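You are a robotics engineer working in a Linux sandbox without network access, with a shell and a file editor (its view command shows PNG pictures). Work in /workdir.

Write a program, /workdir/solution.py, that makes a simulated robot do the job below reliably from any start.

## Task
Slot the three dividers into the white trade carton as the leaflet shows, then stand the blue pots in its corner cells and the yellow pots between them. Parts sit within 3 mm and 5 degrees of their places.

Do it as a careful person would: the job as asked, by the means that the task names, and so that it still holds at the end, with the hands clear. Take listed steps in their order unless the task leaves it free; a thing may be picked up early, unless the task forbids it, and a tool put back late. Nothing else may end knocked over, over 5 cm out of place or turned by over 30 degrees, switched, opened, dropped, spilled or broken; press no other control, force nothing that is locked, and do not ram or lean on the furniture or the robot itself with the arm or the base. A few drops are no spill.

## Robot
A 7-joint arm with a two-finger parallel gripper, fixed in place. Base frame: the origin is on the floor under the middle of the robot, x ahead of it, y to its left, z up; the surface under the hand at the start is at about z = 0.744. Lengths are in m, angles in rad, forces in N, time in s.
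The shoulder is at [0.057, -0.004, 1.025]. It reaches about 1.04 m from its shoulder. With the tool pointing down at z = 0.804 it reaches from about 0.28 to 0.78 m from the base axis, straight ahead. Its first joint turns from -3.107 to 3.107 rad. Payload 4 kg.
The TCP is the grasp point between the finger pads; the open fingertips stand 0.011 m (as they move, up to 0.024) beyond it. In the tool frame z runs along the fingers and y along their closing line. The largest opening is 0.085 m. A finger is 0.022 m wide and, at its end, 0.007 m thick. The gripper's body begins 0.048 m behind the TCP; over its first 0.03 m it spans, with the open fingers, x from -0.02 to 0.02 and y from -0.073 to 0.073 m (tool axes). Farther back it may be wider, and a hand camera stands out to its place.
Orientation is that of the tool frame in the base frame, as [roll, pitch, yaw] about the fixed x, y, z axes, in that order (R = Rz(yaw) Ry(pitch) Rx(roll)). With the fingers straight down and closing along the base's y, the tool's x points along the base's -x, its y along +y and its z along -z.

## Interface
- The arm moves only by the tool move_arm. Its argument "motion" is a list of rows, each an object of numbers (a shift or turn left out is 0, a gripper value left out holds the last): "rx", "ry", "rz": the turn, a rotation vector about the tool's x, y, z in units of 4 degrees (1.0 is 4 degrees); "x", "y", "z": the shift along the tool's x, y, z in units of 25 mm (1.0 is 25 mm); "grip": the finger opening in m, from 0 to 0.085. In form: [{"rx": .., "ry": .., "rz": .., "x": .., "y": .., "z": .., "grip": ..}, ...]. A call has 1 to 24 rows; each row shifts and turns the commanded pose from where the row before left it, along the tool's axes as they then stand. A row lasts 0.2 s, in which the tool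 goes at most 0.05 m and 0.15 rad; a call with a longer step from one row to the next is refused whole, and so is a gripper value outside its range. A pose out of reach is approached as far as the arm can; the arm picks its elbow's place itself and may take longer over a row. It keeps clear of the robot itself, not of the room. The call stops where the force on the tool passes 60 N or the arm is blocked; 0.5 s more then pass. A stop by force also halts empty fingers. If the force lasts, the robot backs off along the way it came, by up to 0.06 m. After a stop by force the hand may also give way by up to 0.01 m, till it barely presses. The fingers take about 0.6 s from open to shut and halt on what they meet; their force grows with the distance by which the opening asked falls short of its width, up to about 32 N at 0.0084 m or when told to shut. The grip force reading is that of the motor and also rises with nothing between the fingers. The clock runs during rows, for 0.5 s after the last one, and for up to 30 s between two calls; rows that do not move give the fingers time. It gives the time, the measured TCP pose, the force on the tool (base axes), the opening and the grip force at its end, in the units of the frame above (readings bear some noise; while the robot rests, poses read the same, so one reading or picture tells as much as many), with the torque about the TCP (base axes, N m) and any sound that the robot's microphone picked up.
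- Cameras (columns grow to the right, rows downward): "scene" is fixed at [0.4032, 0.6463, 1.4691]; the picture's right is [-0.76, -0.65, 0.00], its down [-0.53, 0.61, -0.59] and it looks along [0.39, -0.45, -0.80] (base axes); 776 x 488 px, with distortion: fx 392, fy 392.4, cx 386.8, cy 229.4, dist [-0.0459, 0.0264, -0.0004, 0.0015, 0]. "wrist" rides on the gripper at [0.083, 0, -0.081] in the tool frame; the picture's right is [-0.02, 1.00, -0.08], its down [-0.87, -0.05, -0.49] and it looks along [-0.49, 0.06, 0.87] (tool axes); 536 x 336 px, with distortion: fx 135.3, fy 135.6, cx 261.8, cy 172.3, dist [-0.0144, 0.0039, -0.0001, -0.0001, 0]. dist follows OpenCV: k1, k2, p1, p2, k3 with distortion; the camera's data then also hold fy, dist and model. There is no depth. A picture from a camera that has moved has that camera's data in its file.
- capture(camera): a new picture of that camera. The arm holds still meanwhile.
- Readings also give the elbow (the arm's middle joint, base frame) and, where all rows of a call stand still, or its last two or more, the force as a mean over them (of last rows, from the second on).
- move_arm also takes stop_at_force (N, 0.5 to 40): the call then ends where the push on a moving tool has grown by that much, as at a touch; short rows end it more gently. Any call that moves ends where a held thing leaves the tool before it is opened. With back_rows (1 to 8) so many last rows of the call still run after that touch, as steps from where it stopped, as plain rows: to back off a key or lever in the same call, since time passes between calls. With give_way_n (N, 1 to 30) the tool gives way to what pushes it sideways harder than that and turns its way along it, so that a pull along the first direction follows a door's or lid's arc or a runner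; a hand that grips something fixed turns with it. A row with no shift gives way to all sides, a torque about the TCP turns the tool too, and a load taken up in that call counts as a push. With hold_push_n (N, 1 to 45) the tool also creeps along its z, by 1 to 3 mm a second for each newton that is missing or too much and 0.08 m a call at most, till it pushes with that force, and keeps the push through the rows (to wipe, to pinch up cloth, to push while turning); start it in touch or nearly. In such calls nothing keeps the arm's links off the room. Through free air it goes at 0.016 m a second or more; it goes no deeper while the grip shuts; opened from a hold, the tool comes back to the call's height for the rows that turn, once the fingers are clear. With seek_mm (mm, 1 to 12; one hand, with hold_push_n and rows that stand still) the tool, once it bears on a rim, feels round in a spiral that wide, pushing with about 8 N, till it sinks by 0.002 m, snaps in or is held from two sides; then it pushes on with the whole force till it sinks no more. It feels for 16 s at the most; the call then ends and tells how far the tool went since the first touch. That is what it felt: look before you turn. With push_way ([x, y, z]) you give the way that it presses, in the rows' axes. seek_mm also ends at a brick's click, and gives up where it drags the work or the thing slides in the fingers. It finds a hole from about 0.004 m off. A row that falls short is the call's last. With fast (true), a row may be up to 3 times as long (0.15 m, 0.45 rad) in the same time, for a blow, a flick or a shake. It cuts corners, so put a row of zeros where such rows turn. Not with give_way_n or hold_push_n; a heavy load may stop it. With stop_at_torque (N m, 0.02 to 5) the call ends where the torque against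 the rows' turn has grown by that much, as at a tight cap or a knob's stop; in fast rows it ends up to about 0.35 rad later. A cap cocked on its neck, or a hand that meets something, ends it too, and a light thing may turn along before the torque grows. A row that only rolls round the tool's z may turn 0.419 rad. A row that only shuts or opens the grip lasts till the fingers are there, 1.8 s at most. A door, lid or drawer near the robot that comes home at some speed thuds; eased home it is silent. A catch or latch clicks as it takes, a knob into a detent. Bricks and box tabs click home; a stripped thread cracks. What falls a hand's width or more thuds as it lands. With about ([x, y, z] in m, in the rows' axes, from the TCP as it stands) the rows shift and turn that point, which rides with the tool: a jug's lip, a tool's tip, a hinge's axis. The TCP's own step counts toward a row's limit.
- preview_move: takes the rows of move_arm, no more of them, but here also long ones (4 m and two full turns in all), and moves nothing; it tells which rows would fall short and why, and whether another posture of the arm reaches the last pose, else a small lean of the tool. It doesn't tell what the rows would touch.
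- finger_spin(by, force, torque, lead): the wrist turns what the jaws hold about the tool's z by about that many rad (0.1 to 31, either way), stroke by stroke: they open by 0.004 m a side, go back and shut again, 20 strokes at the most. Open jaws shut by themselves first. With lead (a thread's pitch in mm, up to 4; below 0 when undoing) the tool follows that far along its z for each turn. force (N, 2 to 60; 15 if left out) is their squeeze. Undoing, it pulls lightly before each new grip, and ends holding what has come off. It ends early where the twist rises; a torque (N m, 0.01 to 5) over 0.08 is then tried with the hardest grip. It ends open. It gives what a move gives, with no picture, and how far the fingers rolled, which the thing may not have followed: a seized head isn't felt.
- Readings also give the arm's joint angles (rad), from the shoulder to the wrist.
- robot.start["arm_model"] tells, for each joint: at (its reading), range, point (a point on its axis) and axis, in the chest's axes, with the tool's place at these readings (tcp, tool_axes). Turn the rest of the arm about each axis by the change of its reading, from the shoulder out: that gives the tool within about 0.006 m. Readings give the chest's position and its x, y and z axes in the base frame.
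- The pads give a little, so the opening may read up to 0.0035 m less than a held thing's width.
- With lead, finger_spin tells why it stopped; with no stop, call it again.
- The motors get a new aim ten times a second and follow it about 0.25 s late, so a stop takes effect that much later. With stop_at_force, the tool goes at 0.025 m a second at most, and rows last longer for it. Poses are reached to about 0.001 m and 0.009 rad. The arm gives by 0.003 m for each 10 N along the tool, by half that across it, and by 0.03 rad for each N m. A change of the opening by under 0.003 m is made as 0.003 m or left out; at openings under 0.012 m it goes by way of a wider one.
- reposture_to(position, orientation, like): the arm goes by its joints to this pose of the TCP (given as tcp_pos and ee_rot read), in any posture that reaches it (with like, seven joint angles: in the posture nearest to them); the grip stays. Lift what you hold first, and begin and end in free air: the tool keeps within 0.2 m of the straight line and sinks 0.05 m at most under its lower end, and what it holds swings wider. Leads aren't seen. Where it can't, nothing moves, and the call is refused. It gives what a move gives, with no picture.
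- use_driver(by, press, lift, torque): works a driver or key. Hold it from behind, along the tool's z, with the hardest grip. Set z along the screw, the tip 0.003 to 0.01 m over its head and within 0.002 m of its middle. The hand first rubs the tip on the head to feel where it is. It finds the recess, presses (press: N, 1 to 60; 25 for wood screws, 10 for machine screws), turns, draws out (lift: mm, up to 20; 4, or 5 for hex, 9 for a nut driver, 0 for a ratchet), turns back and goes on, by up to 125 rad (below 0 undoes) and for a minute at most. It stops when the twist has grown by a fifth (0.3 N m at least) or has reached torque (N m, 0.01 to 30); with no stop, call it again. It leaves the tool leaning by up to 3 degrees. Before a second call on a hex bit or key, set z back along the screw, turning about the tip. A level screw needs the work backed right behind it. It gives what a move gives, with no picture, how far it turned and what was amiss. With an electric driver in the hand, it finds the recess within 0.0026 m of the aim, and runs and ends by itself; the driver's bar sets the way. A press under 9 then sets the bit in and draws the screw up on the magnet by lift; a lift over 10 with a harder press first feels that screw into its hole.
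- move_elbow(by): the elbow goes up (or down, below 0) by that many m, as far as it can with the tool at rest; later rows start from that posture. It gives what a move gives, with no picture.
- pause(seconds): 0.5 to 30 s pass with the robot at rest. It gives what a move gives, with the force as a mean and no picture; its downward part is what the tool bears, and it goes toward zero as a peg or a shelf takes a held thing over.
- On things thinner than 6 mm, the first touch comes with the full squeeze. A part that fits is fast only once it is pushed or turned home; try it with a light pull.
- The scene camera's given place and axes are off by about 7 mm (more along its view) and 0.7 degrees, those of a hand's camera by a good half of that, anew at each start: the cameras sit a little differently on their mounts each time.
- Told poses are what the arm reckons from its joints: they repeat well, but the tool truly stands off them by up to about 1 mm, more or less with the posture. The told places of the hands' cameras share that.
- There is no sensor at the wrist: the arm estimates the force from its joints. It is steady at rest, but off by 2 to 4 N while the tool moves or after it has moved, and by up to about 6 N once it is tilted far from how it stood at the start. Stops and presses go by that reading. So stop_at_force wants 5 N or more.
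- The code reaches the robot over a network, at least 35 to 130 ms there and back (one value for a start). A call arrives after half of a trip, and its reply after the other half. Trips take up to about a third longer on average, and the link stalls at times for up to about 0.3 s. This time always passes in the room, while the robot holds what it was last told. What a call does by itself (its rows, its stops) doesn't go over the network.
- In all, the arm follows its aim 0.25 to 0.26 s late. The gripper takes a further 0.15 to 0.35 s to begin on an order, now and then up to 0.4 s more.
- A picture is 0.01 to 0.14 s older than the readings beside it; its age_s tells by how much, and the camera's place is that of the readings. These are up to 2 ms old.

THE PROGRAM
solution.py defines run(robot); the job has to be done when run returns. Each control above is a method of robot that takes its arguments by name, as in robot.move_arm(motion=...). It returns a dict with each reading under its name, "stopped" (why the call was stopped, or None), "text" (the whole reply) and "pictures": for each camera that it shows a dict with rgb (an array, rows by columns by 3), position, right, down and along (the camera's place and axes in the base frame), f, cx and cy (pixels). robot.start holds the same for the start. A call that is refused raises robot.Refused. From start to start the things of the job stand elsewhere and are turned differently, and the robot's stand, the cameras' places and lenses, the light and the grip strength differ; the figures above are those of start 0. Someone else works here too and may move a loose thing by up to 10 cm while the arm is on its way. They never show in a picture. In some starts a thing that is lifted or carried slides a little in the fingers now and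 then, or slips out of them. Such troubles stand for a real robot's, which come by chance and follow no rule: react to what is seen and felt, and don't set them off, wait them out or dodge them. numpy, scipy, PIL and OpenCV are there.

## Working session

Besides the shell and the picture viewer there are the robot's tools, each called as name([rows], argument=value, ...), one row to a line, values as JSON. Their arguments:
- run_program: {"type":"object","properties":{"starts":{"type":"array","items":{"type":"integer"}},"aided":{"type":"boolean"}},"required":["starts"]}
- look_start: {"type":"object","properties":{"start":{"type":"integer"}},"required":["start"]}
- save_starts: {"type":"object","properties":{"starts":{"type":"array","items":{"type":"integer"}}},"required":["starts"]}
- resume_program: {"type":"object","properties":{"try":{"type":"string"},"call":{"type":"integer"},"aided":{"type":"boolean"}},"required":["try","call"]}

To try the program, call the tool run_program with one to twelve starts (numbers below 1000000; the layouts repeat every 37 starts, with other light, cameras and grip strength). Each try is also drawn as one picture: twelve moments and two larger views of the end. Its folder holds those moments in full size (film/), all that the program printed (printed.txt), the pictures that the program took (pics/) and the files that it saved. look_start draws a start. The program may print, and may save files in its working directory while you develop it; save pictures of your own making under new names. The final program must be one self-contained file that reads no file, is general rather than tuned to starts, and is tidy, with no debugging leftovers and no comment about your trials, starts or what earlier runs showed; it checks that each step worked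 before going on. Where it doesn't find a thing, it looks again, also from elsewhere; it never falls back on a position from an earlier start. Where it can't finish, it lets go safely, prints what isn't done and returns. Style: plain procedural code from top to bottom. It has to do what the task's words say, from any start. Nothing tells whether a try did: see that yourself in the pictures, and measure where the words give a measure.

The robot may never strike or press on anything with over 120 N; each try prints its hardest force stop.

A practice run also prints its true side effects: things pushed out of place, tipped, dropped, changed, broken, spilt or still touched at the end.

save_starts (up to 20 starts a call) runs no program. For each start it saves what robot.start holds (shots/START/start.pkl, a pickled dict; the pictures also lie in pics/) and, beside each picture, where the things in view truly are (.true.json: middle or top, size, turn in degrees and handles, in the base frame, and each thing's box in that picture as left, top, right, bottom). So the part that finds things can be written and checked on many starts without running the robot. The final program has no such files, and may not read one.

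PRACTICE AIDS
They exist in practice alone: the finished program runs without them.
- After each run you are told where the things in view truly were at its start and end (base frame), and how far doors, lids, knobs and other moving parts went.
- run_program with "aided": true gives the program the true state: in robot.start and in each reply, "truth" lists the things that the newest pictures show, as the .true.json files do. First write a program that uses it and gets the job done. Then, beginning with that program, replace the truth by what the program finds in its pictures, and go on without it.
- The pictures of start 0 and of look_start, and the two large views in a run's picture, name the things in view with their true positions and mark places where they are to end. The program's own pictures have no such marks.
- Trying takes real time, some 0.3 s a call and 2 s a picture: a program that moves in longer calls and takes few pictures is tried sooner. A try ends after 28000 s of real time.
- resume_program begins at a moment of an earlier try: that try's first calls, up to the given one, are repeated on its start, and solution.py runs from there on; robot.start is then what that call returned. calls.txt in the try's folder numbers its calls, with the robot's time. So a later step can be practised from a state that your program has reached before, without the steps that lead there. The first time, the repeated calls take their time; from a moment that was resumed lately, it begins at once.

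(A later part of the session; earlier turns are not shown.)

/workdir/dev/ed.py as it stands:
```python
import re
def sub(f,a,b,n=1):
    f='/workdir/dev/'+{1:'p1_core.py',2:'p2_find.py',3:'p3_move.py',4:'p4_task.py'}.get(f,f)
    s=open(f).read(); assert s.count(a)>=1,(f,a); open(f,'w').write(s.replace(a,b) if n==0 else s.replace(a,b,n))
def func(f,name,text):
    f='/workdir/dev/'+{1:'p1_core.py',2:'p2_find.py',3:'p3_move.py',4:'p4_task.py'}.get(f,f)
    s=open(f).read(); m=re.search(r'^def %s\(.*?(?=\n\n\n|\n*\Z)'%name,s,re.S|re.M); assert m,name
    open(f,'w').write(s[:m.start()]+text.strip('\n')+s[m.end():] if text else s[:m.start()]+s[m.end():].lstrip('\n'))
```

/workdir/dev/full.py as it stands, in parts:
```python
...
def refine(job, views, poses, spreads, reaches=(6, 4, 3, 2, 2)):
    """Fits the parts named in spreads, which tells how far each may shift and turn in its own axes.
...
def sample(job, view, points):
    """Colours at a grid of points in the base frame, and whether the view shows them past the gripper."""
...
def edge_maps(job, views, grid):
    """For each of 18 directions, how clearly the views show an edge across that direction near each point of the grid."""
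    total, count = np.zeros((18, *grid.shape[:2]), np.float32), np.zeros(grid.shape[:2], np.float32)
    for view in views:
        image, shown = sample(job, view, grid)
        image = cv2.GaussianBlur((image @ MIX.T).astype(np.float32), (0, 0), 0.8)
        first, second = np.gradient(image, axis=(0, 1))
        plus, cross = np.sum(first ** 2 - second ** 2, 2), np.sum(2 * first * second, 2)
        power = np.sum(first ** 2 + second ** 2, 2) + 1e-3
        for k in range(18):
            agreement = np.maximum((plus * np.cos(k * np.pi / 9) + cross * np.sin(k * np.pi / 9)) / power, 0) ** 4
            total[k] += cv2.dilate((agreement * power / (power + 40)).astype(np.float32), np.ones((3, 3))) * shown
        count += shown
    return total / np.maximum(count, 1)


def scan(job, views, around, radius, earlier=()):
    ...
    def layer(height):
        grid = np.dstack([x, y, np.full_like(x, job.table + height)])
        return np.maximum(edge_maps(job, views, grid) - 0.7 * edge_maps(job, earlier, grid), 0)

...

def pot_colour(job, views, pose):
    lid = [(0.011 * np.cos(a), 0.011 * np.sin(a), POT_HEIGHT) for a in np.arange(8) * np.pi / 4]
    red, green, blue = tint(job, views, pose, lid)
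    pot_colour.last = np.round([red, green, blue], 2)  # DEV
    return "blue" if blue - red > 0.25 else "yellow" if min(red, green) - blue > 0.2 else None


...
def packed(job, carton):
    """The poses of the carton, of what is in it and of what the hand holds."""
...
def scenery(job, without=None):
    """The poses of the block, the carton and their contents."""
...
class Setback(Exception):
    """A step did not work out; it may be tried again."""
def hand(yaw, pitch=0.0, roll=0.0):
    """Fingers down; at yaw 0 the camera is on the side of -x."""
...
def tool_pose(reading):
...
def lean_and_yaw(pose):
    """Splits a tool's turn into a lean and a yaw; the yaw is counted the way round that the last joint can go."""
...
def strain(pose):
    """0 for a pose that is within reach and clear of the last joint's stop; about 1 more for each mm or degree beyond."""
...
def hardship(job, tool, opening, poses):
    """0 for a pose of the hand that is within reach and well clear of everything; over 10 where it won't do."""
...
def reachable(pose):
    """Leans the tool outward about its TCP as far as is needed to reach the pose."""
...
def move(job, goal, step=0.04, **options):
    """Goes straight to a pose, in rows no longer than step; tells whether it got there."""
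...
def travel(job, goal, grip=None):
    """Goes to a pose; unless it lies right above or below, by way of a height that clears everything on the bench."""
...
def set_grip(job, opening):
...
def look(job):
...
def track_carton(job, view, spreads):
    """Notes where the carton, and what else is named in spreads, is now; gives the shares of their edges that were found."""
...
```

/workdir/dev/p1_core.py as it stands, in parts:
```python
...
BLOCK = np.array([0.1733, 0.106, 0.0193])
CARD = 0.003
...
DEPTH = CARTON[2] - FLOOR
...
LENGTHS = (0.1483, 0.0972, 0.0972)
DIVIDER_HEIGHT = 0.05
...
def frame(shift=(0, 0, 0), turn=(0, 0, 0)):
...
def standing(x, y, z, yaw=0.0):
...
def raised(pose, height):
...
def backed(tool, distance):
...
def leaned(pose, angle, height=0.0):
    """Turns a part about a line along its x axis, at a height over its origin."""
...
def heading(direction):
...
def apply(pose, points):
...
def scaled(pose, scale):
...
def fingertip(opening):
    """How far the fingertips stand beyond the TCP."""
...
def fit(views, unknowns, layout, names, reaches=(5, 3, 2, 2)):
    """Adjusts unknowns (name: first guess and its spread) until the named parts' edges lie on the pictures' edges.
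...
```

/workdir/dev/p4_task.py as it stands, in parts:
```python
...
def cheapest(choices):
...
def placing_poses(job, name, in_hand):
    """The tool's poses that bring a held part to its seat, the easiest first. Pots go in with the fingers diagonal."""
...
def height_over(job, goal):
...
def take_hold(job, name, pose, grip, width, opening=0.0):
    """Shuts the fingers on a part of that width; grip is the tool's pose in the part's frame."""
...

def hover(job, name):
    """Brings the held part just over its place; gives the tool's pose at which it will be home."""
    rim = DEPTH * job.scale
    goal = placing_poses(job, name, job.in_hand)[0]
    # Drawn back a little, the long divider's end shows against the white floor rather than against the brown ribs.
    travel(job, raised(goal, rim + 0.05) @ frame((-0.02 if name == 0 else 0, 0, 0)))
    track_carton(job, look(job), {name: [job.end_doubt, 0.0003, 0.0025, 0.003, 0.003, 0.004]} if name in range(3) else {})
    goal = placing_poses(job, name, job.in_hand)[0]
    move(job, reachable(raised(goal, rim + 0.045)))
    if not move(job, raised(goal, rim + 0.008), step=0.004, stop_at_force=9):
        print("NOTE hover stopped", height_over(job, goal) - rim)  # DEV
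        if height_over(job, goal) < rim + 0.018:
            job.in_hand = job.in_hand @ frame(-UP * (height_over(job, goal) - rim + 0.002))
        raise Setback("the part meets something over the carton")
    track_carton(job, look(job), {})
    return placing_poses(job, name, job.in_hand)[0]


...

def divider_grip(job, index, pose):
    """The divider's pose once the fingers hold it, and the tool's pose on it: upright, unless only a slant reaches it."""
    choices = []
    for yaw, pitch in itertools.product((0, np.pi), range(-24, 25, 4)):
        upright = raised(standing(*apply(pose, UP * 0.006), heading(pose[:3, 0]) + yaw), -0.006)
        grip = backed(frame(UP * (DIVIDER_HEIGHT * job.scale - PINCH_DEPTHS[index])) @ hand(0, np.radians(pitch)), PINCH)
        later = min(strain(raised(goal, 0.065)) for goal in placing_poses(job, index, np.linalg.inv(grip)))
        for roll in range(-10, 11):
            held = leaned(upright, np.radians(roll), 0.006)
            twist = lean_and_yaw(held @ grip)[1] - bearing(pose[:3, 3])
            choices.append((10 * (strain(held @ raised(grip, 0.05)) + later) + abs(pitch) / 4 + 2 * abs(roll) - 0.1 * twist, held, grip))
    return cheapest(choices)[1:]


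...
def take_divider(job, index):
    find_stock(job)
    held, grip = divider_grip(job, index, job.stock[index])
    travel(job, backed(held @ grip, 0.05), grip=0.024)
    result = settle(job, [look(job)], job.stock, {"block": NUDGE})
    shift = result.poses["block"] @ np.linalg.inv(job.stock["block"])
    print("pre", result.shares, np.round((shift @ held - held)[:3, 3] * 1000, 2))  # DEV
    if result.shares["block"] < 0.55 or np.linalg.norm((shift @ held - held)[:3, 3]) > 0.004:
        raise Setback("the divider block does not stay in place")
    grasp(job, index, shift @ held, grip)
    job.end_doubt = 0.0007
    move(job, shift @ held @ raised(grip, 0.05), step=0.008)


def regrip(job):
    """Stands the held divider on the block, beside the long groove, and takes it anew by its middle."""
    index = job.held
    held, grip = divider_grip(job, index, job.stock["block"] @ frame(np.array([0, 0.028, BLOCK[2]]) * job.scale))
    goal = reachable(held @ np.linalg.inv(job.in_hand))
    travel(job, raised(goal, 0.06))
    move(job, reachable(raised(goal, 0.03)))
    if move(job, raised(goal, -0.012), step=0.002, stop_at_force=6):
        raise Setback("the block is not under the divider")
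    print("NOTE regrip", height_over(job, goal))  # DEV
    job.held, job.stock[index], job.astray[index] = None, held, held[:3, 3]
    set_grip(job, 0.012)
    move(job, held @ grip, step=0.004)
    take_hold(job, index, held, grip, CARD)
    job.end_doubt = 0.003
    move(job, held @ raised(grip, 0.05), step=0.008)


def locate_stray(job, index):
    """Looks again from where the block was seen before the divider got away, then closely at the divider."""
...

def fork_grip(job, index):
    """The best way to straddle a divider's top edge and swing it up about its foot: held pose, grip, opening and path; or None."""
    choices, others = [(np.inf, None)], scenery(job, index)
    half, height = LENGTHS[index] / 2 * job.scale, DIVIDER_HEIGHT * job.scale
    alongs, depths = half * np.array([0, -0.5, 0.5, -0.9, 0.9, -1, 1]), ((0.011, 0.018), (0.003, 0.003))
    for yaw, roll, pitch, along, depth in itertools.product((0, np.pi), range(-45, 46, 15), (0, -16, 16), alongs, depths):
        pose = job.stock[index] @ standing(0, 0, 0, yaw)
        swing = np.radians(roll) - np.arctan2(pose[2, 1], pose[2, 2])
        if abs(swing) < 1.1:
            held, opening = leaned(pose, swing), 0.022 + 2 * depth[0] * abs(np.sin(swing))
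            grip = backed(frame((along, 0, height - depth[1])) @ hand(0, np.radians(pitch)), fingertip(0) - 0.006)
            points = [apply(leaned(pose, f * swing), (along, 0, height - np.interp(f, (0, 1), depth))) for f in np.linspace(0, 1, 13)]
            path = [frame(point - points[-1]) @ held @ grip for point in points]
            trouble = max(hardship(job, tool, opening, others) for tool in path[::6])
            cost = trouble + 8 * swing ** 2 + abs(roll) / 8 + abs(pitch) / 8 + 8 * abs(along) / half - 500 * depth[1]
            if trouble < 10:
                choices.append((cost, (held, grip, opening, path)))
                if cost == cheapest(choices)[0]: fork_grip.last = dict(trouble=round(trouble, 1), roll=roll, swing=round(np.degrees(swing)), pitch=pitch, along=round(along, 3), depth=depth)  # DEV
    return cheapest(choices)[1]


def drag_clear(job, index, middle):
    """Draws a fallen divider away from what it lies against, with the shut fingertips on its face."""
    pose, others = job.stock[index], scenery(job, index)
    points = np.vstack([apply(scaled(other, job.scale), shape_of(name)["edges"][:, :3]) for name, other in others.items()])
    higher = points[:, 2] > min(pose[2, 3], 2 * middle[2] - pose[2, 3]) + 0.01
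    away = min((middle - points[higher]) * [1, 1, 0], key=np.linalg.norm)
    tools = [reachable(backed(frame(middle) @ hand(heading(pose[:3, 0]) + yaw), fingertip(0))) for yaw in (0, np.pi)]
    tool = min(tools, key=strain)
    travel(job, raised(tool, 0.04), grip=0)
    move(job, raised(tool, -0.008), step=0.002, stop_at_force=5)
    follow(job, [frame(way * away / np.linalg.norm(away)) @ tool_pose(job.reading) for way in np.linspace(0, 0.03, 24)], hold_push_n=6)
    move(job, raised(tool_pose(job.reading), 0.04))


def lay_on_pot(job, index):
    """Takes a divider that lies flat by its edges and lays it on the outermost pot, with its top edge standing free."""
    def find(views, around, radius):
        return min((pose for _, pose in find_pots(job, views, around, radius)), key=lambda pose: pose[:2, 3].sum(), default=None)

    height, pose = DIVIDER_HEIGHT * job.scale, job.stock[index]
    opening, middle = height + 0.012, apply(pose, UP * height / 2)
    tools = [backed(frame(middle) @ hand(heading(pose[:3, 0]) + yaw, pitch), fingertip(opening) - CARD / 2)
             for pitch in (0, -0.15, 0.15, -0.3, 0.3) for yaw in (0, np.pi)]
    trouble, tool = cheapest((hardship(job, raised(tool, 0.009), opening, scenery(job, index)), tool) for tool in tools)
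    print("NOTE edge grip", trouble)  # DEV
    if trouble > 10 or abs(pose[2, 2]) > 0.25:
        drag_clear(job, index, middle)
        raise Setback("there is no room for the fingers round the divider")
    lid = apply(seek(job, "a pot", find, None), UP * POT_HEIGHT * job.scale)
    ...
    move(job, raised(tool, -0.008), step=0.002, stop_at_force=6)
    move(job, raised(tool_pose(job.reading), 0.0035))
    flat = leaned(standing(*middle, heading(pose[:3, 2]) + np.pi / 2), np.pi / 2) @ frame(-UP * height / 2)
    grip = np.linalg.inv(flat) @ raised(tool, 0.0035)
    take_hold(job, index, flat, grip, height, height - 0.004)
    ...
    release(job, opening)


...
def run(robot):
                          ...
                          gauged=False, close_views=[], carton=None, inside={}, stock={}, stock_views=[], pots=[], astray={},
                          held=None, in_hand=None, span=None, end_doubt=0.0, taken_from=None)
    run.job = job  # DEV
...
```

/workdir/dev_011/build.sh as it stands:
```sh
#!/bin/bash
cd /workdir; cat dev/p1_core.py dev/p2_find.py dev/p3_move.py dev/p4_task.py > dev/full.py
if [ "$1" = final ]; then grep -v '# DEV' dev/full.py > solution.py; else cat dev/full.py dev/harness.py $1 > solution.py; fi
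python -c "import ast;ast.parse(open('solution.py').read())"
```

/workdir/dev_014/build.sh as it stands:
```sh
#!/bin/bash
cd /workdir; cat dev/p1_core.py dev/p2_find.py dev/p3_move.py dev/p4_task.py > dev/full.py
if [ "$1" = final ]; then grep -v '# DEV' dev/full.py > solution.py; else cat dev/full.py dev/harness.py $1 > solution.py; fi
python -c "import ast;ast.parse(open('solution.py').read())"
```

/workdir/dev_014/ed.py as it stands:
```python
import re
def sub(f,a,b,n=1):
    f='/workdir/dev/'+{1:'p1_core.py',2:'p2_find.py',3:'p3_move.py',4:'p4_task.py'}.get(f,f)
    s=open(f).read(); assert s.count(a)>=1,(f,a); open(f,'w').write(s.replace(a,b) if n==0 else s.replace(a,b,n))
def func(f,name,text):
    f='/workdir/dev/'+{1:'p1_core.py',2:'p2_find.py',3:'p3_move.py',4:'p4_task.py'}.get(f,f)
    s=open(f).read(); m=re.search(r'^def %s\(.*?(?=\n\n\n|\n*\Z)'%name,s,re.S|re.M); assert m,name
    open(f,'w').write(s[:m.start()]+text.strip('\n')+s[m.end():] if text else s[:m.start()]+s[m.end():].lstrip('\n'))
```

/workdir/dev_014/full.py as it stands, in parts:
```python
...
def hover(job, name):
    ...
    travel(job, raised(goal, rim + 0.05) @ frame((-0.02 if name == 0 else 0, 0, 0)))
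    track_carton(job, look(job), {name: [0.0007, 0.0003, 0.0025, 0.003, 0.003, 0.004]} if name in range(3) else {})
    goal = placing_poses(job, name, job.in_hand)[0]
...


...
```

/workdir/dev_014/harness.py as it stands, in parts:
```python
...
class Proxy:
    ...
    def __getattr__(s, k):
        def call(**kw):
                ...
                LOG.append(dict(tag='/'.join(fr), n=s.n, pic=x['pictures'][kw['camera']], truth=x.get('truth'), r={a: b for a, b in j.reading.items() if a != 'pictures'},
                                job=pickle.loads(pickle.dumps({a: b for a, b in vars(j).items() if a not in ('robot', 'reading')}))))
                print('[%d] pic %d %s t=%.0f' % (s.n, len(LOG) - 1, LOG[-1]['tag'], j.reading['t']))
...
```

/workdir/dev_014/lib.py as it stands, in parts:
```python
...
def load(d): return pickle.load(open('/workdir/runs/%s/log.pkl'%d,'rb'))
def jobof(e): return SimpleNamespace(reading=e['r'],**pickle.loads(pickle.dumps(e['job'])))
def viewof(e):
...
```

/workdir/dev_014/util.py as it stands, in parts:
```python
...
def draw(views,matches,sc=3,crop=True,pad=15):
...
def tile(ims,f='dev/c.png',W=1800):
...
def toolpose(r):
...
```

```bash
cd /workdir; python - <<'E'
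import pickle,glob
for f in glob.glob('runs/015_*/log.pkl'):
    L=pickle.load(open(f,'rb'))
    for e in L:
        e['job'].pop('close_views',0);e['job'].pop('stock_views',0)
    pickle.dump(L,open(f,'wb'));del L
E
sed -i "s/if a not in ('robot', 'reading')/if a not in ('robot', 'reading', 'close_views', 'stock_views')/" dev/harness.py
cat > dev/tr.py <<'E'
# trace: tr.py run n0 n1 name   -> truth of the named thing in tool frame per move
from lib import *
M=pickle.load(open('runs/%s/moves.pkl'%sys.argv[1],'rb'))
for m in M:
    if int(sys.argv[2])<=m['n']<=int(sys.argv[3]) and 'tcp_pos' in m:
        P=toolpose(m);T=[t for t in m.get('truth') or [] if sys.argv[4] in t['name']]
        t=min(T,key=lambda t:np.linalg.norm(t['centre']-apply(P,[0,0,.03]))) if T else None
        l,y=lean_and_yaw(P)
        print(m['n'],'/'.join(m['tag'].split('/')[-3:])[-32:],np.round(P[:3,3]*1000).astype(int),'lean%d yaw%d'%(np.degrees(np.linalg.norm(l)),np.degrees(y)),'w%.1f'%(m['grip_width']*1000),np.round(m['wrist_force']).astype(int),'STOP' if m['stopped'] else '','|',t and np.round(apply(np.linalg.inv(P),t['centre'])*1000).astype(int),t and (t['tilt'],t['yaw'],t['foot_top_z']))
E
grep -a -n -E "NOTE (fork|regrip)|SETBACK" -B1 runs/015_start8/printed.txt | grep -a -E "\[[0-9]+\]" | cut -c1-90; python dev/tr.py 015_start8 108 160 long
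```

```text
48-[51] STOP attempt/slot_divider/take_divider/move heard: thud [0.2, 1.0, 0.2] [-0.09, 0.
76-[69] STOP attempt/slot_divider/recover_divider/lay_on_pot/drag_clear/move stopped in ro
136-[101] STOP attempt/slot_divider/recover_divider/lay_on_pot/move stopped in row 14: the
138-[123] STOP attempt/slot_divider/recover_divider/regrip/move stopped in row 5: the forc
194-[163] STOP attempt/slot_divider/recover_divider/lay_on_pot/drag_clear/move stopped in 
222-[182] STOP attempt/slot_divider/recover_divider/lay_on_pot/drag_clear/move stopped in 
250-[201] STOP attempt/slot_divider/recover_divider/lay_on_pot/drag_clear/move stopped in 
278-[220] STOP attempt/slot_divider/recover_divider/lay_on_pot/drag_clear/move stopped in 
108 recover_divider/lay_on_pot/move [ 498 -103  834] lean0 yaw-42 w50.4 [1 1 2]  | [ 0 -1 20] (90, -42.0, [0.813, 0.816])
109 lay_on_pot/release/set_grip [ 498 -102  834] lean0 yaw-42 w62.5 [1 0 1]  | [ 0  1 19] (90, -42.0, [0.813, 0.815])
110 lay_on_pot/release/move [ 498 -103  874] lean0 yaw-42 w62.5 [1 1 2]  | [ 1  2 60] (90, -42.0, [0.813, 0.815])
111 rise/move_freely/move [ 497 -102  924] lean0 yaw-42 w62.5 [1 0 0]  | [  1   2 110] (90, -42.0, [0.813, 0.815])
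112 travel/move_freely/move [ 455 -149  922] lean45 yaw-41 w37.6 [ 0 -1  1]  | [  1 -31 122] (90, -42.0, [0.813, 0.815])
113 travel/move_freely/move [ 456 -149  862] lean45 yaw-41 w37.6 [1 0 1]  | [ 1 11 79] (90, -42.0, [0.813, 0.815])
114 recover_divider/grasp/move [ 463 -140  851] lean45 yaw-41 w37.6 [0 0 2]  | [ 0 11 63] (90, -42.0, [0.813, 0.815])
115 recover_divider/grasp/move [ 479 -125  829] lean45 yaw-41 w37.6 [0 1 2]  | [ 1 11 32] (90, -42.0, [0.813, 0.815])
116 ot_divider/recover_divider/grasp [ 490 -111  849] lean45 yaw-41 w37.6 [0 0 2]  | [ 1 -4 39] (77, -41.0, [0.808, 0.829])
117 grasp/take_hold/set_grip [ 490 -111  850] lean44 yaw-42 w4.0 [0 0 3]  | [ 2  7 45] (63, -34.0, [0.803, 0.843])
118 lot_divider/recover_divider/move [ 490 -110  910] lean44 yaw-41 w3.3 [1 1 1]  | [ 2  2 46] (51, -34.0, [0.853, 0.904])
119 rise/move_freely/move [ 490 -110  923] lean44 yaw-41 w3.3 [0 1 1]  | [ 2  3 46] (51, -34.0, [0.866, 0.917])
120 travel/move_freely/move [460 494 922] lean0 yaw-76 w3.3 [0 1 0]  | [ 1  2 46] (10, -76.0, [0.839, 0.913])
121 travel/move_freely/move [460 496 864] lean0 yaw-75 w3.3 [1 0 1]  | [ 2  2 46] (11, -75.0, [0.779, 0.856])
122 recover_divider/regrip/move [460 494 834] lean0 yaw-76 w3.3 [2 1 3]  | [ 0  2 46] (9, -76.0, [0.752, 0.824])
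123 recover_divider/regrip/move [460 494 831] lean0 yaw-76 w2.9 [1 1 1] STOP | [ 0  2 45] (7, -76.0, [0.752, 0.819])
124 recover_divider/regrip/set_grip [460 495 832] lean0 yaw-76 w12.1 [1 1 0]  | [  1 -14  61] (43, -76.0, [0.752, 0.791])
125 recover_divider/regrip/move [459 494 798] lean0 yaw-76 w12.1 [2 0 1]  | [ 1 -8 31] (53, -75.0, [0.749, 0.784])
126 regrip/take_hold/set_grip [459 494 798] lean0 yaw-75 w0.0 [1 0 2]  | [ 1 -8 31] (53, -75.0, [0.749, 0.784])
127 rise/move_freely/move [459 495 924] lean0 yaw-75 w0.0 [1 1 0]  | [ -1  -9 157] (53, -75.0, [0.749, 0.784])
128 locate_stray/move_freely/move [463 512 949] lean8 yaw2 w84.7 [2 0 0]  | [ 12   7 183] (53, -75.0, [0.749, 0.784])
130 locate_stray/move_freely/move [436 454 934] lean0 yaw-87 w84.7 [2 2 1]  | [ 39  16 167] (53, -75.0, [0.749, 0.784])
132 locate_stray/move_freely/move [434 489 873] lean0 yaw14 w84.7 [ 0  0 -1]  | [-17   0 106] (53, -75.0, [0.749, 0.784])
134 locate_stray/move_freely/move [432 490 873] lean0 yaw-166 w84.7 [1 0 1]  | [ 19   3 106] (53, -75.0, [0.749, 0.784])
136 look_across/move_freely/move [452 494 872] lean0 yaw-6 w84.7 [-1  0  2]  | [  0  -1 105] (53, -75.0, [0.749, 0.784])
138 look_across/move_freely/move [452 494 875] lean0 yaw-187 w84.7 [0 0 0]  | [ -1   1 108] (53, -75.0, [0.749, 0.784])
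140 rise/move_freely/move [452 494 923] lean0 yaw-186 w84.7 [ 1  1 -1]  | [ -2   0 156] (53, -75.0, [0.749, 0.784])
141 travel/move_freely/move [404 559 923] lean14 yaw-75 w36.3 [ 1 -1  2]  | [-77 -12 158] (53, -75.0, [0.749, 0.784])
142 travel/move_freely/move [405 559 839] lean15 yaw-76 w36.3 [2 0 1]  | [-75   9  77] (53, -75.0, [0.749, 0.784])
143 recover_divider/grasp/move [409 562 825] lean14 yaw-75 w36.3 [2 1 3]  | [-77   8  62] (53, -75.0, [0.749, 0.784])
144 recover_divider/grasp/move [416 562 794] lean14 yaw-75 w36.3 [1 0 1]  | [-76   9  31] (53, -75.0, [0.749, 0.784])
145 ot_divider/recover_divider/grasp [441 569 801] lean14 yaw-75 w36.3 [2 0 0]  | [-75  -6  47] (90, -83.0, [0.752, 0.755])
146 grasp/take_hold/set_grip [441 569 801] lean15 yaw-75 w0.0 [2 1 1]  | [-75  -6  48] (90, -83.0, [0.752, 0.755])
147 rise/move_freely/move [441 568 923] lean14 yaw-75 w0.0 [2 0 2]  | [-75 -38 166] (90, -83.0, [0.752, 0.755])
148 locate_stray/move_freely/move [463 513 950] lean7 yaw2 w85.1 [ 1 -1  0]  | [ -2  11 197] (90, -83.0, [0.752, 0.755])
150 locate_stray/move_freely/move [436 454 933] lean0 yaw-87 w85.1 [ 1  2 -1]  | [ 43  32 180] (90, -83.0, [0.752, 0.755])
152 locate_stray/move_freely/move [434 489 873] lean0 yaw13 w85.1 [1 1 1]  | [-33   1 120] (90, -83.0, [0.752, 0.755])
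154 locate_stray/move_freely/move [433 490 874] lean0 yaw-166 w85.1 [2 2 2]  | [ 34   1 120] (90, -83.0, [0.752, 0.755])
156 look_across/move_freely/move [467 499 874] lean0 yaw-14 w85.1 [1 1 0]  | [  0  -2 121] (90, -83.0, [0.752, 0.755])
158 look_across/move_freely/move [465 499 874] lean0 yaw-194 w85.1 [1 1 0]  | [  1   1 121] (90, -83.0, [0.752, 0.755])
160 rise/move_freely/move [465 498 923] lean0 yaw-194 w85.1 [2 0 0]  | [  1   0 170] (90, -83.0, [0.752, 0.755])
```

```bash
cd /workdir; grep -a -E "in hand|^track|left over" runs/015_start10/printed.txt | head -14 | cut -c1-120; python dev/tr.py 015_start10 68 108 long
```

```text
track {'carton': 0.92, 0: 0.78} [-0.56 -0.3 ]
in hand [-8.7   0.   43.69] [-1.102e+01  1.000e-02  4.409e+01]
track {'carton': 0.9} [-0.33  0.26]
left over 0.039170922058754054
track {'carton': 0.91, 0: 0.77} [ 3.71 -1.33]
in hand [-7.97  0.   42.75] [-10.2   -0.07  43.08]
track {'carton': 0.89} [-0.31  0.05]
left over 0.04086784760440998
track {'carton': 0.93, 0: 0.76} [ 3.49 -0.71]
in hand [-7.94  0.   42.45] [-8.860e+00 -2.000e-02  4.293e+01]
track {'carton': 0.89} [-0.53  0.08]
left over 0.03757421889589985
track {'carton': 0.91, 0: 0.79} [ 3.92 -0.66]
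in hand [-8.63  0.   43.19] [-7.590e+00 -3.000e-02  4.446e+01]
68 travel/move_freely/move [583 539 922] lean16 yaw-262 w22.7 [-1  1  0]  | [ 24   1 145] (0, 97.0, [0.752, 0.8])
69 travel/move_freely/move [583 538 850] lean16 yaw-262 w22.7 [ 0 -1  0]  | [ 2  1 76] (0, 97.0, [0.752, 0.8])
70 recover_divider/grasp/move [581 543 833] lean15 yaw-262 w22.7 [-1 -1 -1]  | [ 2  0 59] (0, 97.0, [0.752, 0.8])
71 recover_divider/grasp/move [581 551 806] lean16 yaw-262 w22.7 [-2  0  1]  | [ 3  0 31] (0, 97.0, [0.752, 0.8])
72 ot_divider/recover_divider/grasp [582 552 794] lean15 yaw-262 w22.7 [0 0 1]  | [ 0  1 19] (0, 97.0, [0.752, 0.8])
73 grasp/take_hold/set_grip [582 552 794] lean15 yaw-262 w2.9 [ 0 -1  1]  | [ 0  0 19] (0, 97.0, [0.752, 0.8])
74 lot_divider/recover_divider/move [581 552 854] lean16 yaw-262 w2.9 [ 0  0 -3]  | [ 0  0 19] (0, 98.0, [0.812, 0.861])
75 rise/move_freely/move [580 552 922] lean16 yaw-262 w2.9 [ 0  1 -2]  | [-1  0 18] (2, 98.0, [0.878, 0.929])
76 travel/move_freely/move [557 588 923] lean17 yaw-98 w2.9 [ 1  0 -1]  | [-1  0 18] (28, -93.0, [0.856, 0.953])
77 travel/move_freely/move [555 592 923] lean18 yaw-84 w2.9 [ 1 -1  0]  | [-1  0 19] (25, -79.0, [0.862, 0.948])
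78 travel/move_freely/move [554 592 857] lean16 yaw-84 w2.9 [-1  0 -1]  | [ 0  1 19] (22, -80.0, [0.798, 0.88])
79 recover_divider/regrip/move [554 591 829] lean15 yaw-83 w2.9 [-1  0 -1]  | [ 0  1 20] (21, -80.0, [0.771, 0.85])
80 recover_divider/regrip/move [554 592 809] lean15 yaw-83 w2.9 [-1  0  1] STOP | [ 0  0 19] (21, -80.0, [0.752, 0.831])
81 recover_divider/regrip/set_grip [554 592 809] lean15 yaw-84 w12.2 [-1  1 -1]  | [ 3 -1 39] (5, -81.0, [0.741, 0.801])
82 recover_divider/regrip/move [556 583 796] lean16 yaw-81 w12.2 [0 0 1]  | [ 9  1 23] (10, -86.0, [0.752, 0.8])
83 regrip/take_hold/set_grip [556 583 795] lean16 yaw-81 w2.9 [0 0 1]  | [ 8  0 22] (0, -82.0, [0.752, 0.8])
84 recover_divider/regrip/move [555 584 844] lean16 yaw-81 w2.9 [ 0  1 -1]  | [ 8  0 22] (0, -81.0, [0.801, 0.85])
85 rise/move_freely/move [554 584 921] lean18 yaw-81 w2.9 [ 0 -1 -1]  | [ 8  0 22] (3, -81.0, [0.876, 0.929])
86 travel/move_freely/move [606 388 922] lean16 yaw-205 w2.9 [ 0  1 -1]  | [ 9  0 22] (0, 154.0, [0.879, 0.928])
87 travel/move_freely/move [605 388 874] lean15 yaw-205 w2.9 [-1  0  0]  | [ 9  0 22] (0, 154.0, [0.831, 0.88])
89 slot_divider/hover/move [624 379 876] lean16 yaw-205 w2.9 [ 0  2 -1]  | [ 9  0 22] (0, 154.0, [0.833, 0.882])
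90 slot_divider/hover/move [625 379 841] lean16 yaw-205 w2.9 [0 0 0]  | [ 9  0 22] (0, 154.0, [0.798, 0.847])
92 attempt/slot_divider/sway_in [625 380 833] lean15 yaw-205 w2.9 [-2  0 -1]  | [ 9  0 23] (0, 154.0, [0.79, 0.839])
93 attempt/slot_divider/sway_in [622 381 830] lean15 yaw-205 w2.9 [-2  0 -1]  | [ 9  0 22] (1, 154.0, [0.786, 0.836])
94 attempt/slot_divider/sway_in [623 382 826] lean15 yaw-205 w2.9 [ 0 -1  1]  | [ 9  0 22] (4, 154.0, [0.779, 0.836])
95 attempt/slot_divider/sway_in [623 379 822] lean15 yaw-205 w2.9 [-1 -1 -1]  | [ 9  0 21] (6, 154.0, [0.772, 0.836])
96 slot_divider/sway_in/move [623 380 820] lean16 yaw-205 w2.9 [0 0 0] STOP | [ 9  0 21] (8, 154.0, [0.77, 0.836])
97 rise/move_freely/move [623 379 922] lean15 yaw-205 w2.9 [ 1  1 -1]  | [ 9  0 21] (8, 154.0, [0.871, 0.938])
98 travel/move_freely/move [555 585 921] lean17 yaw-81 w2.9 [-1  1  0]  | [ 9  1 21] (9, -82.0, [0.869, 0.939])
99 travel/move_freely/move [555 585 856] lean15 yaw-81 w2.9 [0 1 1]  | [ 9  0 21] (8, -82.0, [0.805, 0.872])
100 slot_divider/regrip/move [555 585 826] lean16 yaw-81 w2.9 [-2  1  0]  | [ 9  0 20] (8, -82.0, [0.775, 0.842])
101 slot_divider/regrip/move [556 586 802] lean15 yaw-82 w2.9 [-1  0  0] STOP | [ 9  0 21] (6, -82.0, [0.752, 0.816])
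102 slot_divider/regrip/set_grip [555 586 802] lean15 yaw-82 w12.2 [0 1 0]  | [ 8  0 30] (0, -82.0, [0.752, 0.8])
103 slot_divider/regrip/move [556 583 794] lean15 yaw-81 w12.2 [0 1 1]  | [14  0 23] (0, -82.0, [0.752, 0.8])
104 regrip/take_hold/set_grip [556 583 794] lean15 yaw-81 w2.9 [0 1 1]  | [14  0 23] (0, -82.0, [0.752, 0.8])
105 slot_divider/regrip/move [555 584 846] lean15 yaw-81 w2.9 [ 0  1 -2]  | [14  1 22] (0, -82.0, [0.804, 0.852])
106 rise/move_freely/move [555 582 921] lean17 yaw-81 w2.9 [-1  0 -1]  | [13  0 22] (3, -82.0, [0.878, 0.931])
107 travel/move_freely/move [603 389 921] lean15 yaw-205 w2.9 [0 0 0]  | [14  0 23] (0, 154.0, [0.879, 0.928])
108 travel/move_freely/move [605 389 873] lean15 yaw-205 w2.9 [0 1 1]  | [14  0 23] (0, 154.0, [0.831, 0.879])
```

```bash
cd /workdir; cat > dev/t24.py <<'E'
from lib import *
ims=[]
for d,ks in (('015_start10',(0,2)),('015_start7',(0,2,4))):
    L=load(d);I=[i for i,e in enumerate(L) if e['tag'].endswith('hover')]
    for k in ks:
        e=L[I[k]];job=jobof(e);v=viewof(e);n=job.held
        r=refine(job,[v],packed(job,job.carton),{n:[0.003,0.0003,0.0025,0.003,0.003,0.004]},(6,4,3,2))
        ims.append(draw([v],fit.last,3,False)[0][:,560:1080])
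tile(ims,W=2700)
E
python dev/t24.py; python dev/tr.py 015_start7 150 200 long | grep -E "lay_on_pot/(move|take)"
```

```text
185 recover_divider/lay_on_pot/move [722 170 780] lean0 yaw-291 w60.5 [0 0 0]  | [ 0  0 38] (90, 69.0, [0.741, 0.744])
186 recover_divider/lay_on_pot/move [722 170 760] lean0 yaw-291 w60.5 [0 0 2] STOP | [-1  0 18] (90, 69.0, [0.741, 0.744])
187 recover_divider/lay_on_pot/move [722 170 763] lean0 yaw-291 w60.5 [0 0 0]  | [-1  0 21] (90, 69.0, [0.741, 0.744])
188 lay_on_pot/take_hold/set_grip [722 170 765] lean0 yaw-291 w44.5 [0 0 3]  | [ 0 -1 23] (90, 68.0, [0.741, 0.744])
```

View /workdir/dev/c.png

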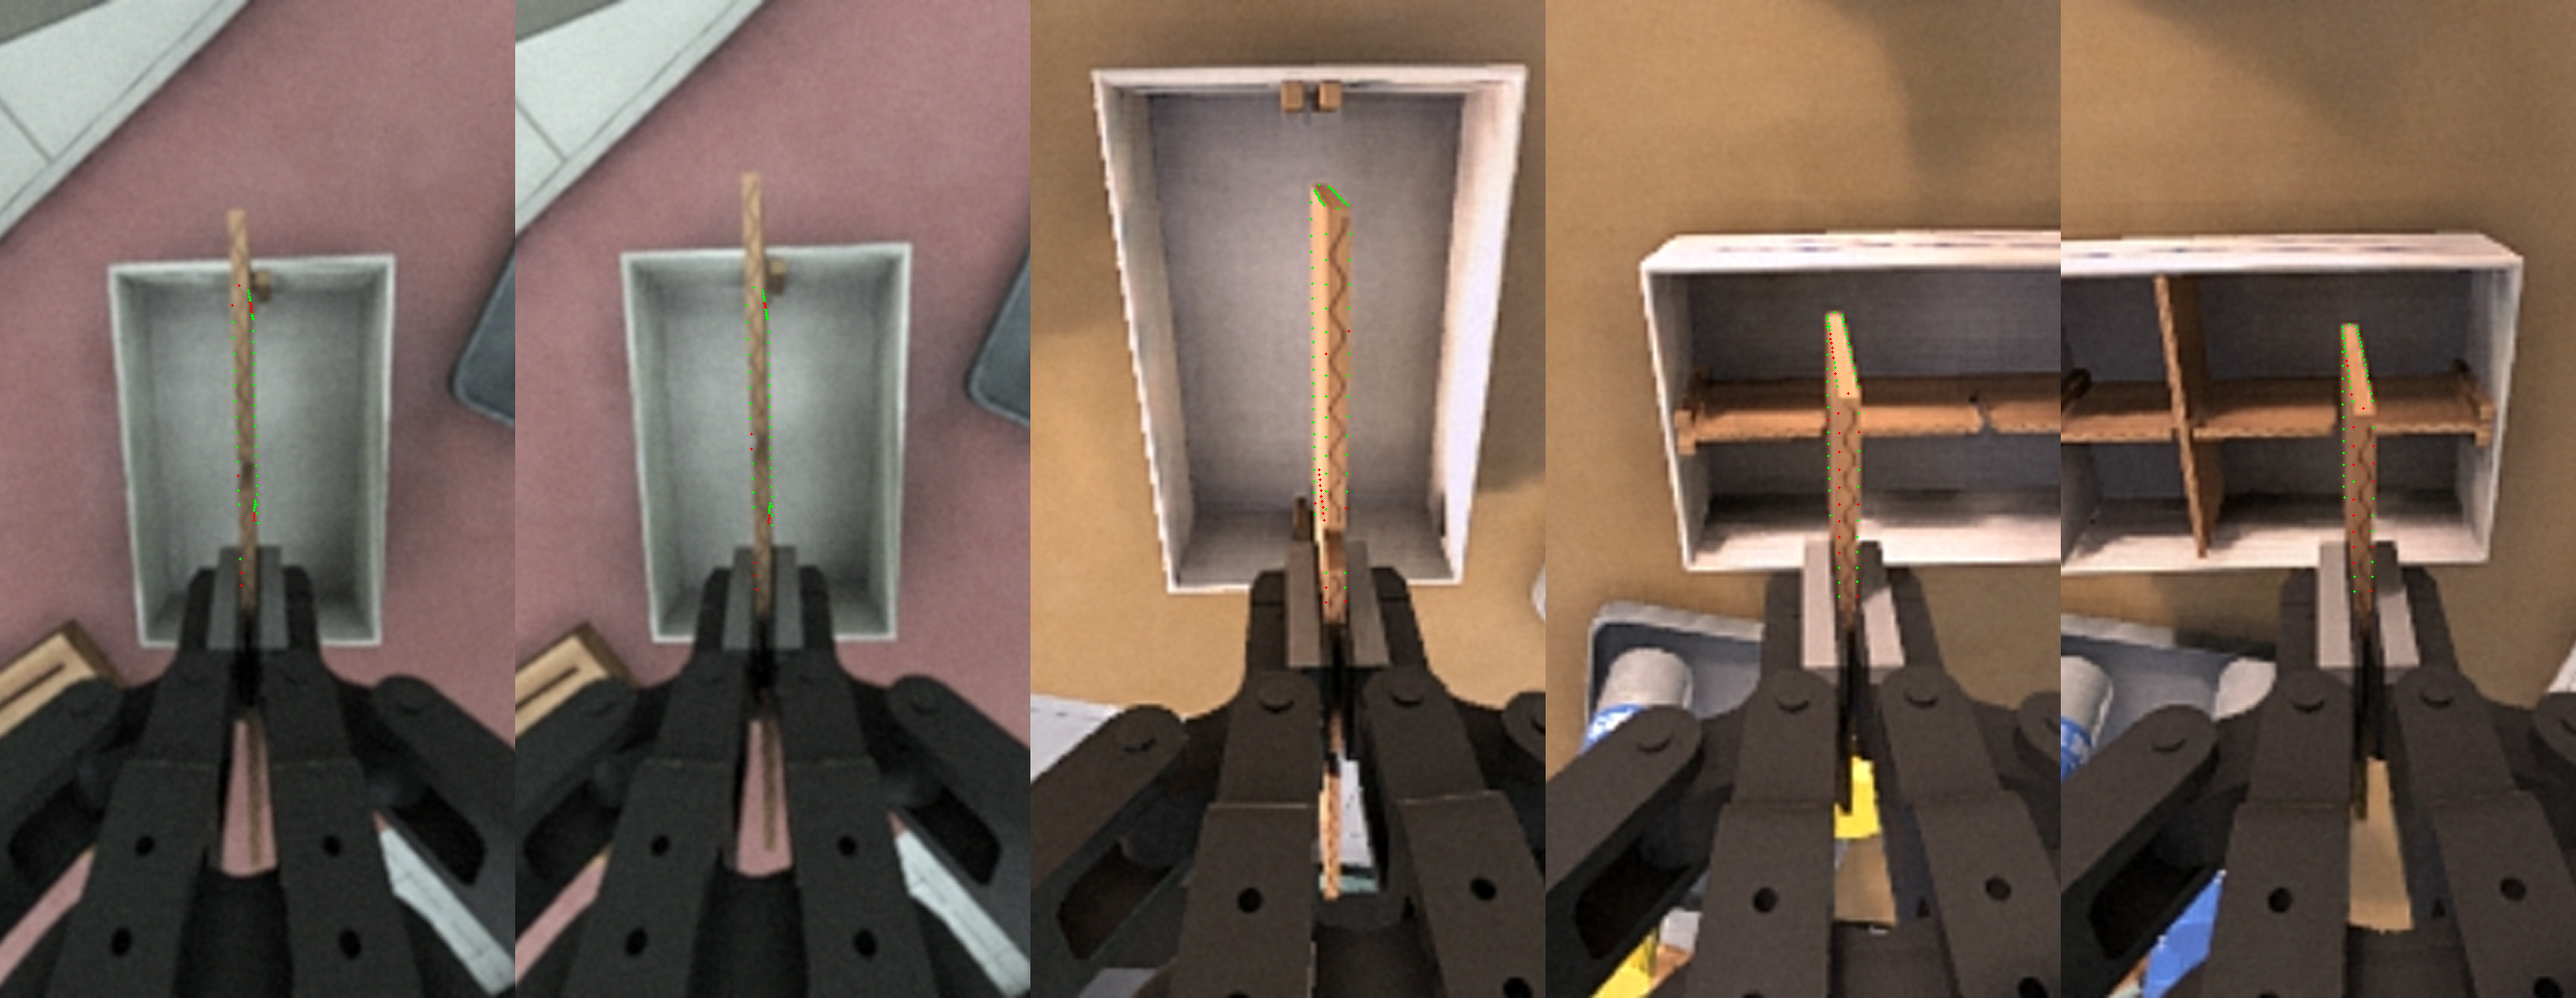

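```bash
cd /workdir/dev; python - <<'E'
from ed import *
func(4,'fork_grip','''
def fork_grip(job, index):
    """The best way to straddle a divider's top edge and swing it up about its foot: held pose, grip, opening and path; or None."""
    choices, others = [(np.inf, None)], scenery(job, index)
    half, height = LENGTHS[index] / 2 * job.scale, DIVIDER_HEIGHT * job.scale
    alongs = half * np.array([0, -0.5, 0.5, -0.9, 0.9, -0.97, 0.97])
    for yaw, roll, pitch, along, depth in itertools.product((0, np.pi), range(-60, 61, 15), (0, -16, 16), alongs, (0.022, 0.016, 0.009)):
        pose = job.stock[index] @ standing(0, 0, 0, yaw)
        swing = np.radians(roll) - np.arctan2(pose[2, 1], pose[2, 2])
        if abs(swing) < 1.1:
            held, opening = leaned(pose, swing), max(0.022, 0.015 + depth * abs(np.tan(swing)))
            grip = backed(frame((along, 0, height - depth + 0.006)) @ hand(0, np.radians(pitch)), fingertip(0) - 0.006)
            path = []
            for angle in np.linspace(swing, 0, 13):
                aside = max(0.0, height * abs(np.sin(angle)) - opening / 2 + (0.0 if path else 0.007))
                path.append(held @ frame((0, aside * np.sign(swing), height * (np.cos(angle) - 1))) @ grip)
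            trouble = max(hardship(job, tool, opening, others) for tool in path[::6])
            cost = trouble + 10 * swing ** 2 + abs(roll) / 8 + abs(pitch) / 8 + 8 * abs(along) / half - 600 * depth
            if trouble < 10:
                choices.append((cost, (held, grip, opening, path)))
                if cost == cheapest(choices)[0]: fork_grip.last = dict(trouble=round(float(trouble), 1), roll=roll, swing=round(np.degrees(swing)), pitch=pitch, along=round(float(along), 3), depth=depth)  # DEV
    return cheapest(choices)[1]
''')
sub(4,'''    tools = [reachable(backed(frame(middle) @ hand(heading(pose[:3, 0]) + yaw), fingertip(0))) for yaw in (0, np.pi)]
    tool = min(tools, key=strain)
''','''    uphill = frame(middle + 0.018 * pose[2, 2] * pose[:3, 2])
    tool = min((reachable(backed(uphill @ hand(heading(pose[:3, 0]) + yaw), fingertip(0))) for yaw in (0, np.pi)), key=strain)
''')
sub(4,"np.linspace(0, 0.03, 24)], hold_push_n=6)","np.linspace(0, 0.04, 24)], hold_push_n=7)")
sub(4,"move(job, raised(tool_pose(job.reading), 0.0035))","move(job, raised(tool_pose(job.reading), 0.001))")
sub(4,"np.linalg.inv(flat) @ raised(tool, 0.0035)","np.linalg.inv(flat) @ raised(tool, fingertip(height) - fingertip(opening))")
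sub(4,"def divider_grip(job, index, pose):","def divider_grip(job, index, pose, yaws=(0, np.pi)):")
sub(4,"for yaw, pitch in itertools.product((0, np.pi), range(-24, 25, 4)):","for yaw, pitch in itertools.product(yaws, range(-24, 25, 4)):")
sub(4,"    job.end_doubt = 0.0007\n","")
sub(4," end_doubt=0.0,","")
sub(4,"job.end_doubt, 0.0003","0.0007, 0.0003")
sub(4,'''    rim = DEPTH * job.scale
    goal = placing_poses(job, name, job.in_hand)[0]
    # Drawn back a little, the long divider's end shows against the white floor rather than against the brown ribs.
    travel(job, raised(goal, rim + 0.05) @ frame((-0.02 if name == 0 else 0, 0, 0)))
    track_carton(job, look(job), {''','''    rim = DEPTH * job.scale
    track_carton(job, look_in(job, name), {''')
sub(4,'''def hover(job''','''def look_in(job, name):
    """A view of the held part well over its place; a divider is shifted so that its end shows against the white floor."""
    home = placing_poses(job, name, job.in_hand)[0]
    goal = raised(home, DEPTH * job.scale + 0.05)
    if name in range(3):
        eye, corner = (goal @ job.mount)[:3, 3], apply(goal @ job.in_hand, (-LENGTHS[name] / 2, 0, 0))
        behind = eye + (corner - eye) * (job.table - eye[2]) / (corner[2] - eye[2])
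        goal = frame((apply(home @ job.in_hand, (-LENGTHS[name] / 4, 0, 0)) - behind) * [1, 1, 0]) @ goal
    travel(job, goal)
    return look(job)


def hover(job''')
func(4,'regrip','''
def regrip(job):
    """Presses the held divider level on the block, beside the long groove, and takes it anew by its middle."""
    index, old_grip = job.held, np.linalg.inv(job.in_hand)
    lanes = [job.stock["block"] @ standing(0, 0.028 * job.scale, BLOCK[2] * job.scale, yaw) for yaw in (0, np.pi)]
    held, grip = divider_grip(job, index, min(lanes, key=lambda lane: strain(raised(lane @ old_grip, 0.06))), (0,))
    goal = reachable(held @ old_grip)
    travel(job, raised(goal, 0.07))
    move(job, reachable(raised(goal, 0.04)))
    if move(job, raised(goal, -0.012), step=0.002, stop_at_force=14):
        raise Setback("the block is not under the divider")
    print("NOTE regrip", height_over(job, goal))  # DEV
    job.held, job.stock[index], job.astray[index] = None, held, held[:3, 3]
    set_grip(job, 0.012)
    move(job, held @ grip, step=0.004)
    take_hold(job, index, held, grip, CARD)
    move(job, held @ raised(grip, 0.05), step=0.008)
    job.in_hand = job.in_hand @ frame((-overhang(job, look_in(job, index)), 0, 0))
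''')
sub(2,'''def pot_colour(job''','''def overhang(job, view):
    """How much farther than expected the held divider's end stands out, by where its brown gives way to white."""
    shifts = np.arange(-0.02, 0.02, 0.00025)
    corners = [[(-LENGTHS[job.held] / 2 - shift, 0, height) for shift in shifts] for height in (0, DIVIDER_HEIGHT)]
    colour, _ = sample(job, view, apply(view["tool"] @ scaled(job.in_hand, job.scale), corners))
    brown = np.min((colour[..., 0] - colour[..., 2]) / np.maximum(colour.mean(2), 1), axis=0)
    print("NOTE overhang", shifts[np.argmin(gaussian_filter1d(brown, 4, order=1, mode="nearest"))])  # DEV
    return shifts[np.argmin(gaussian_filter1d(brown, 4, order=1, mode="nearest"))]


def pot_colour(job''')
sub(2,'''    return total / np.maximum(count, 1)''','''    total *= 100 / np.maximum(count, 1)
    return total.astype(np.int8)''')
sub(2,"how clearly the views show an edge across that direction near each point of the grid.","how clearly (0 to 100) the views show an edge across it near each point of the grid.")
sub(2,"np.maximum(edge_maps(job, views, grid) - 0.7 * edge_maps(job, earlier, grid), 0)","np.maximum(edge_maps(job, views, grid) - edge_maps(job, earlier, grid) // 3 * 2, 0)")
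E
cd ..; dev/build.sh dev/x3.py; sed -i 's/job=jobof(L\[I\[-1\]\]);t=time/job=jobof(L[I[-1]]);job.stock_views=[viewof(e) for e in L[I[0]-5:I[0]-1]];t=time/' dev/t23.py; python dev/t23.py; python - <<'E'
import sys; sys.path.insert(0,'dev')
from lib import *
for d in ('015_start7','012_start5','012_start8','012_start12','012_start14'):
    L=load(d);I=[i for i,e in enumerate(L) if e['tag'].endswith('divider/hover')][::2]
    for i in I: overhang(jobof(L[i]),viewof(L[i]))
E
```

```text
load (117, 117)
carton (254, 176)
block (271, 170)
stray (271, 138) 29.16903281211853
NOTE overhang 0.0012500000000000185
NOTE overhang 0.0025000000000000196
NOTE overhang 1.734723475976807e-17
NOTE overhang 0.01400000000000003
NOTE overhang -0.0004999999999999831
NOTE overhang -0.0007499999999999833
NOTE overhang 0.01450000000000003
NOTE overhang 0.0005000000000000178
NOTE overhang 0.0005000000000000178
NOTE overhang -0.0009999999999999835
NOTE overhang 1.734723475976807e-17
NOTE overhang -0.0004999999999999831
NOTE overhang -0.0009999999999999835
NOTE overhang -0.0004999999999999831
NOTE overhang -0.0007499999999999833
```

```bash
cd /workdir; sed -i 's/shifts = np.arange(-0.02, 0.02, 0.00025)/shifts = np.arange(-0.016, 0.016, 0.00025)/' dev/p2_find.py; dev/build.sh dev/x3.py; rm -rf runs/00[1-9]_*/log.pkl
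```

```text
(no output)
```

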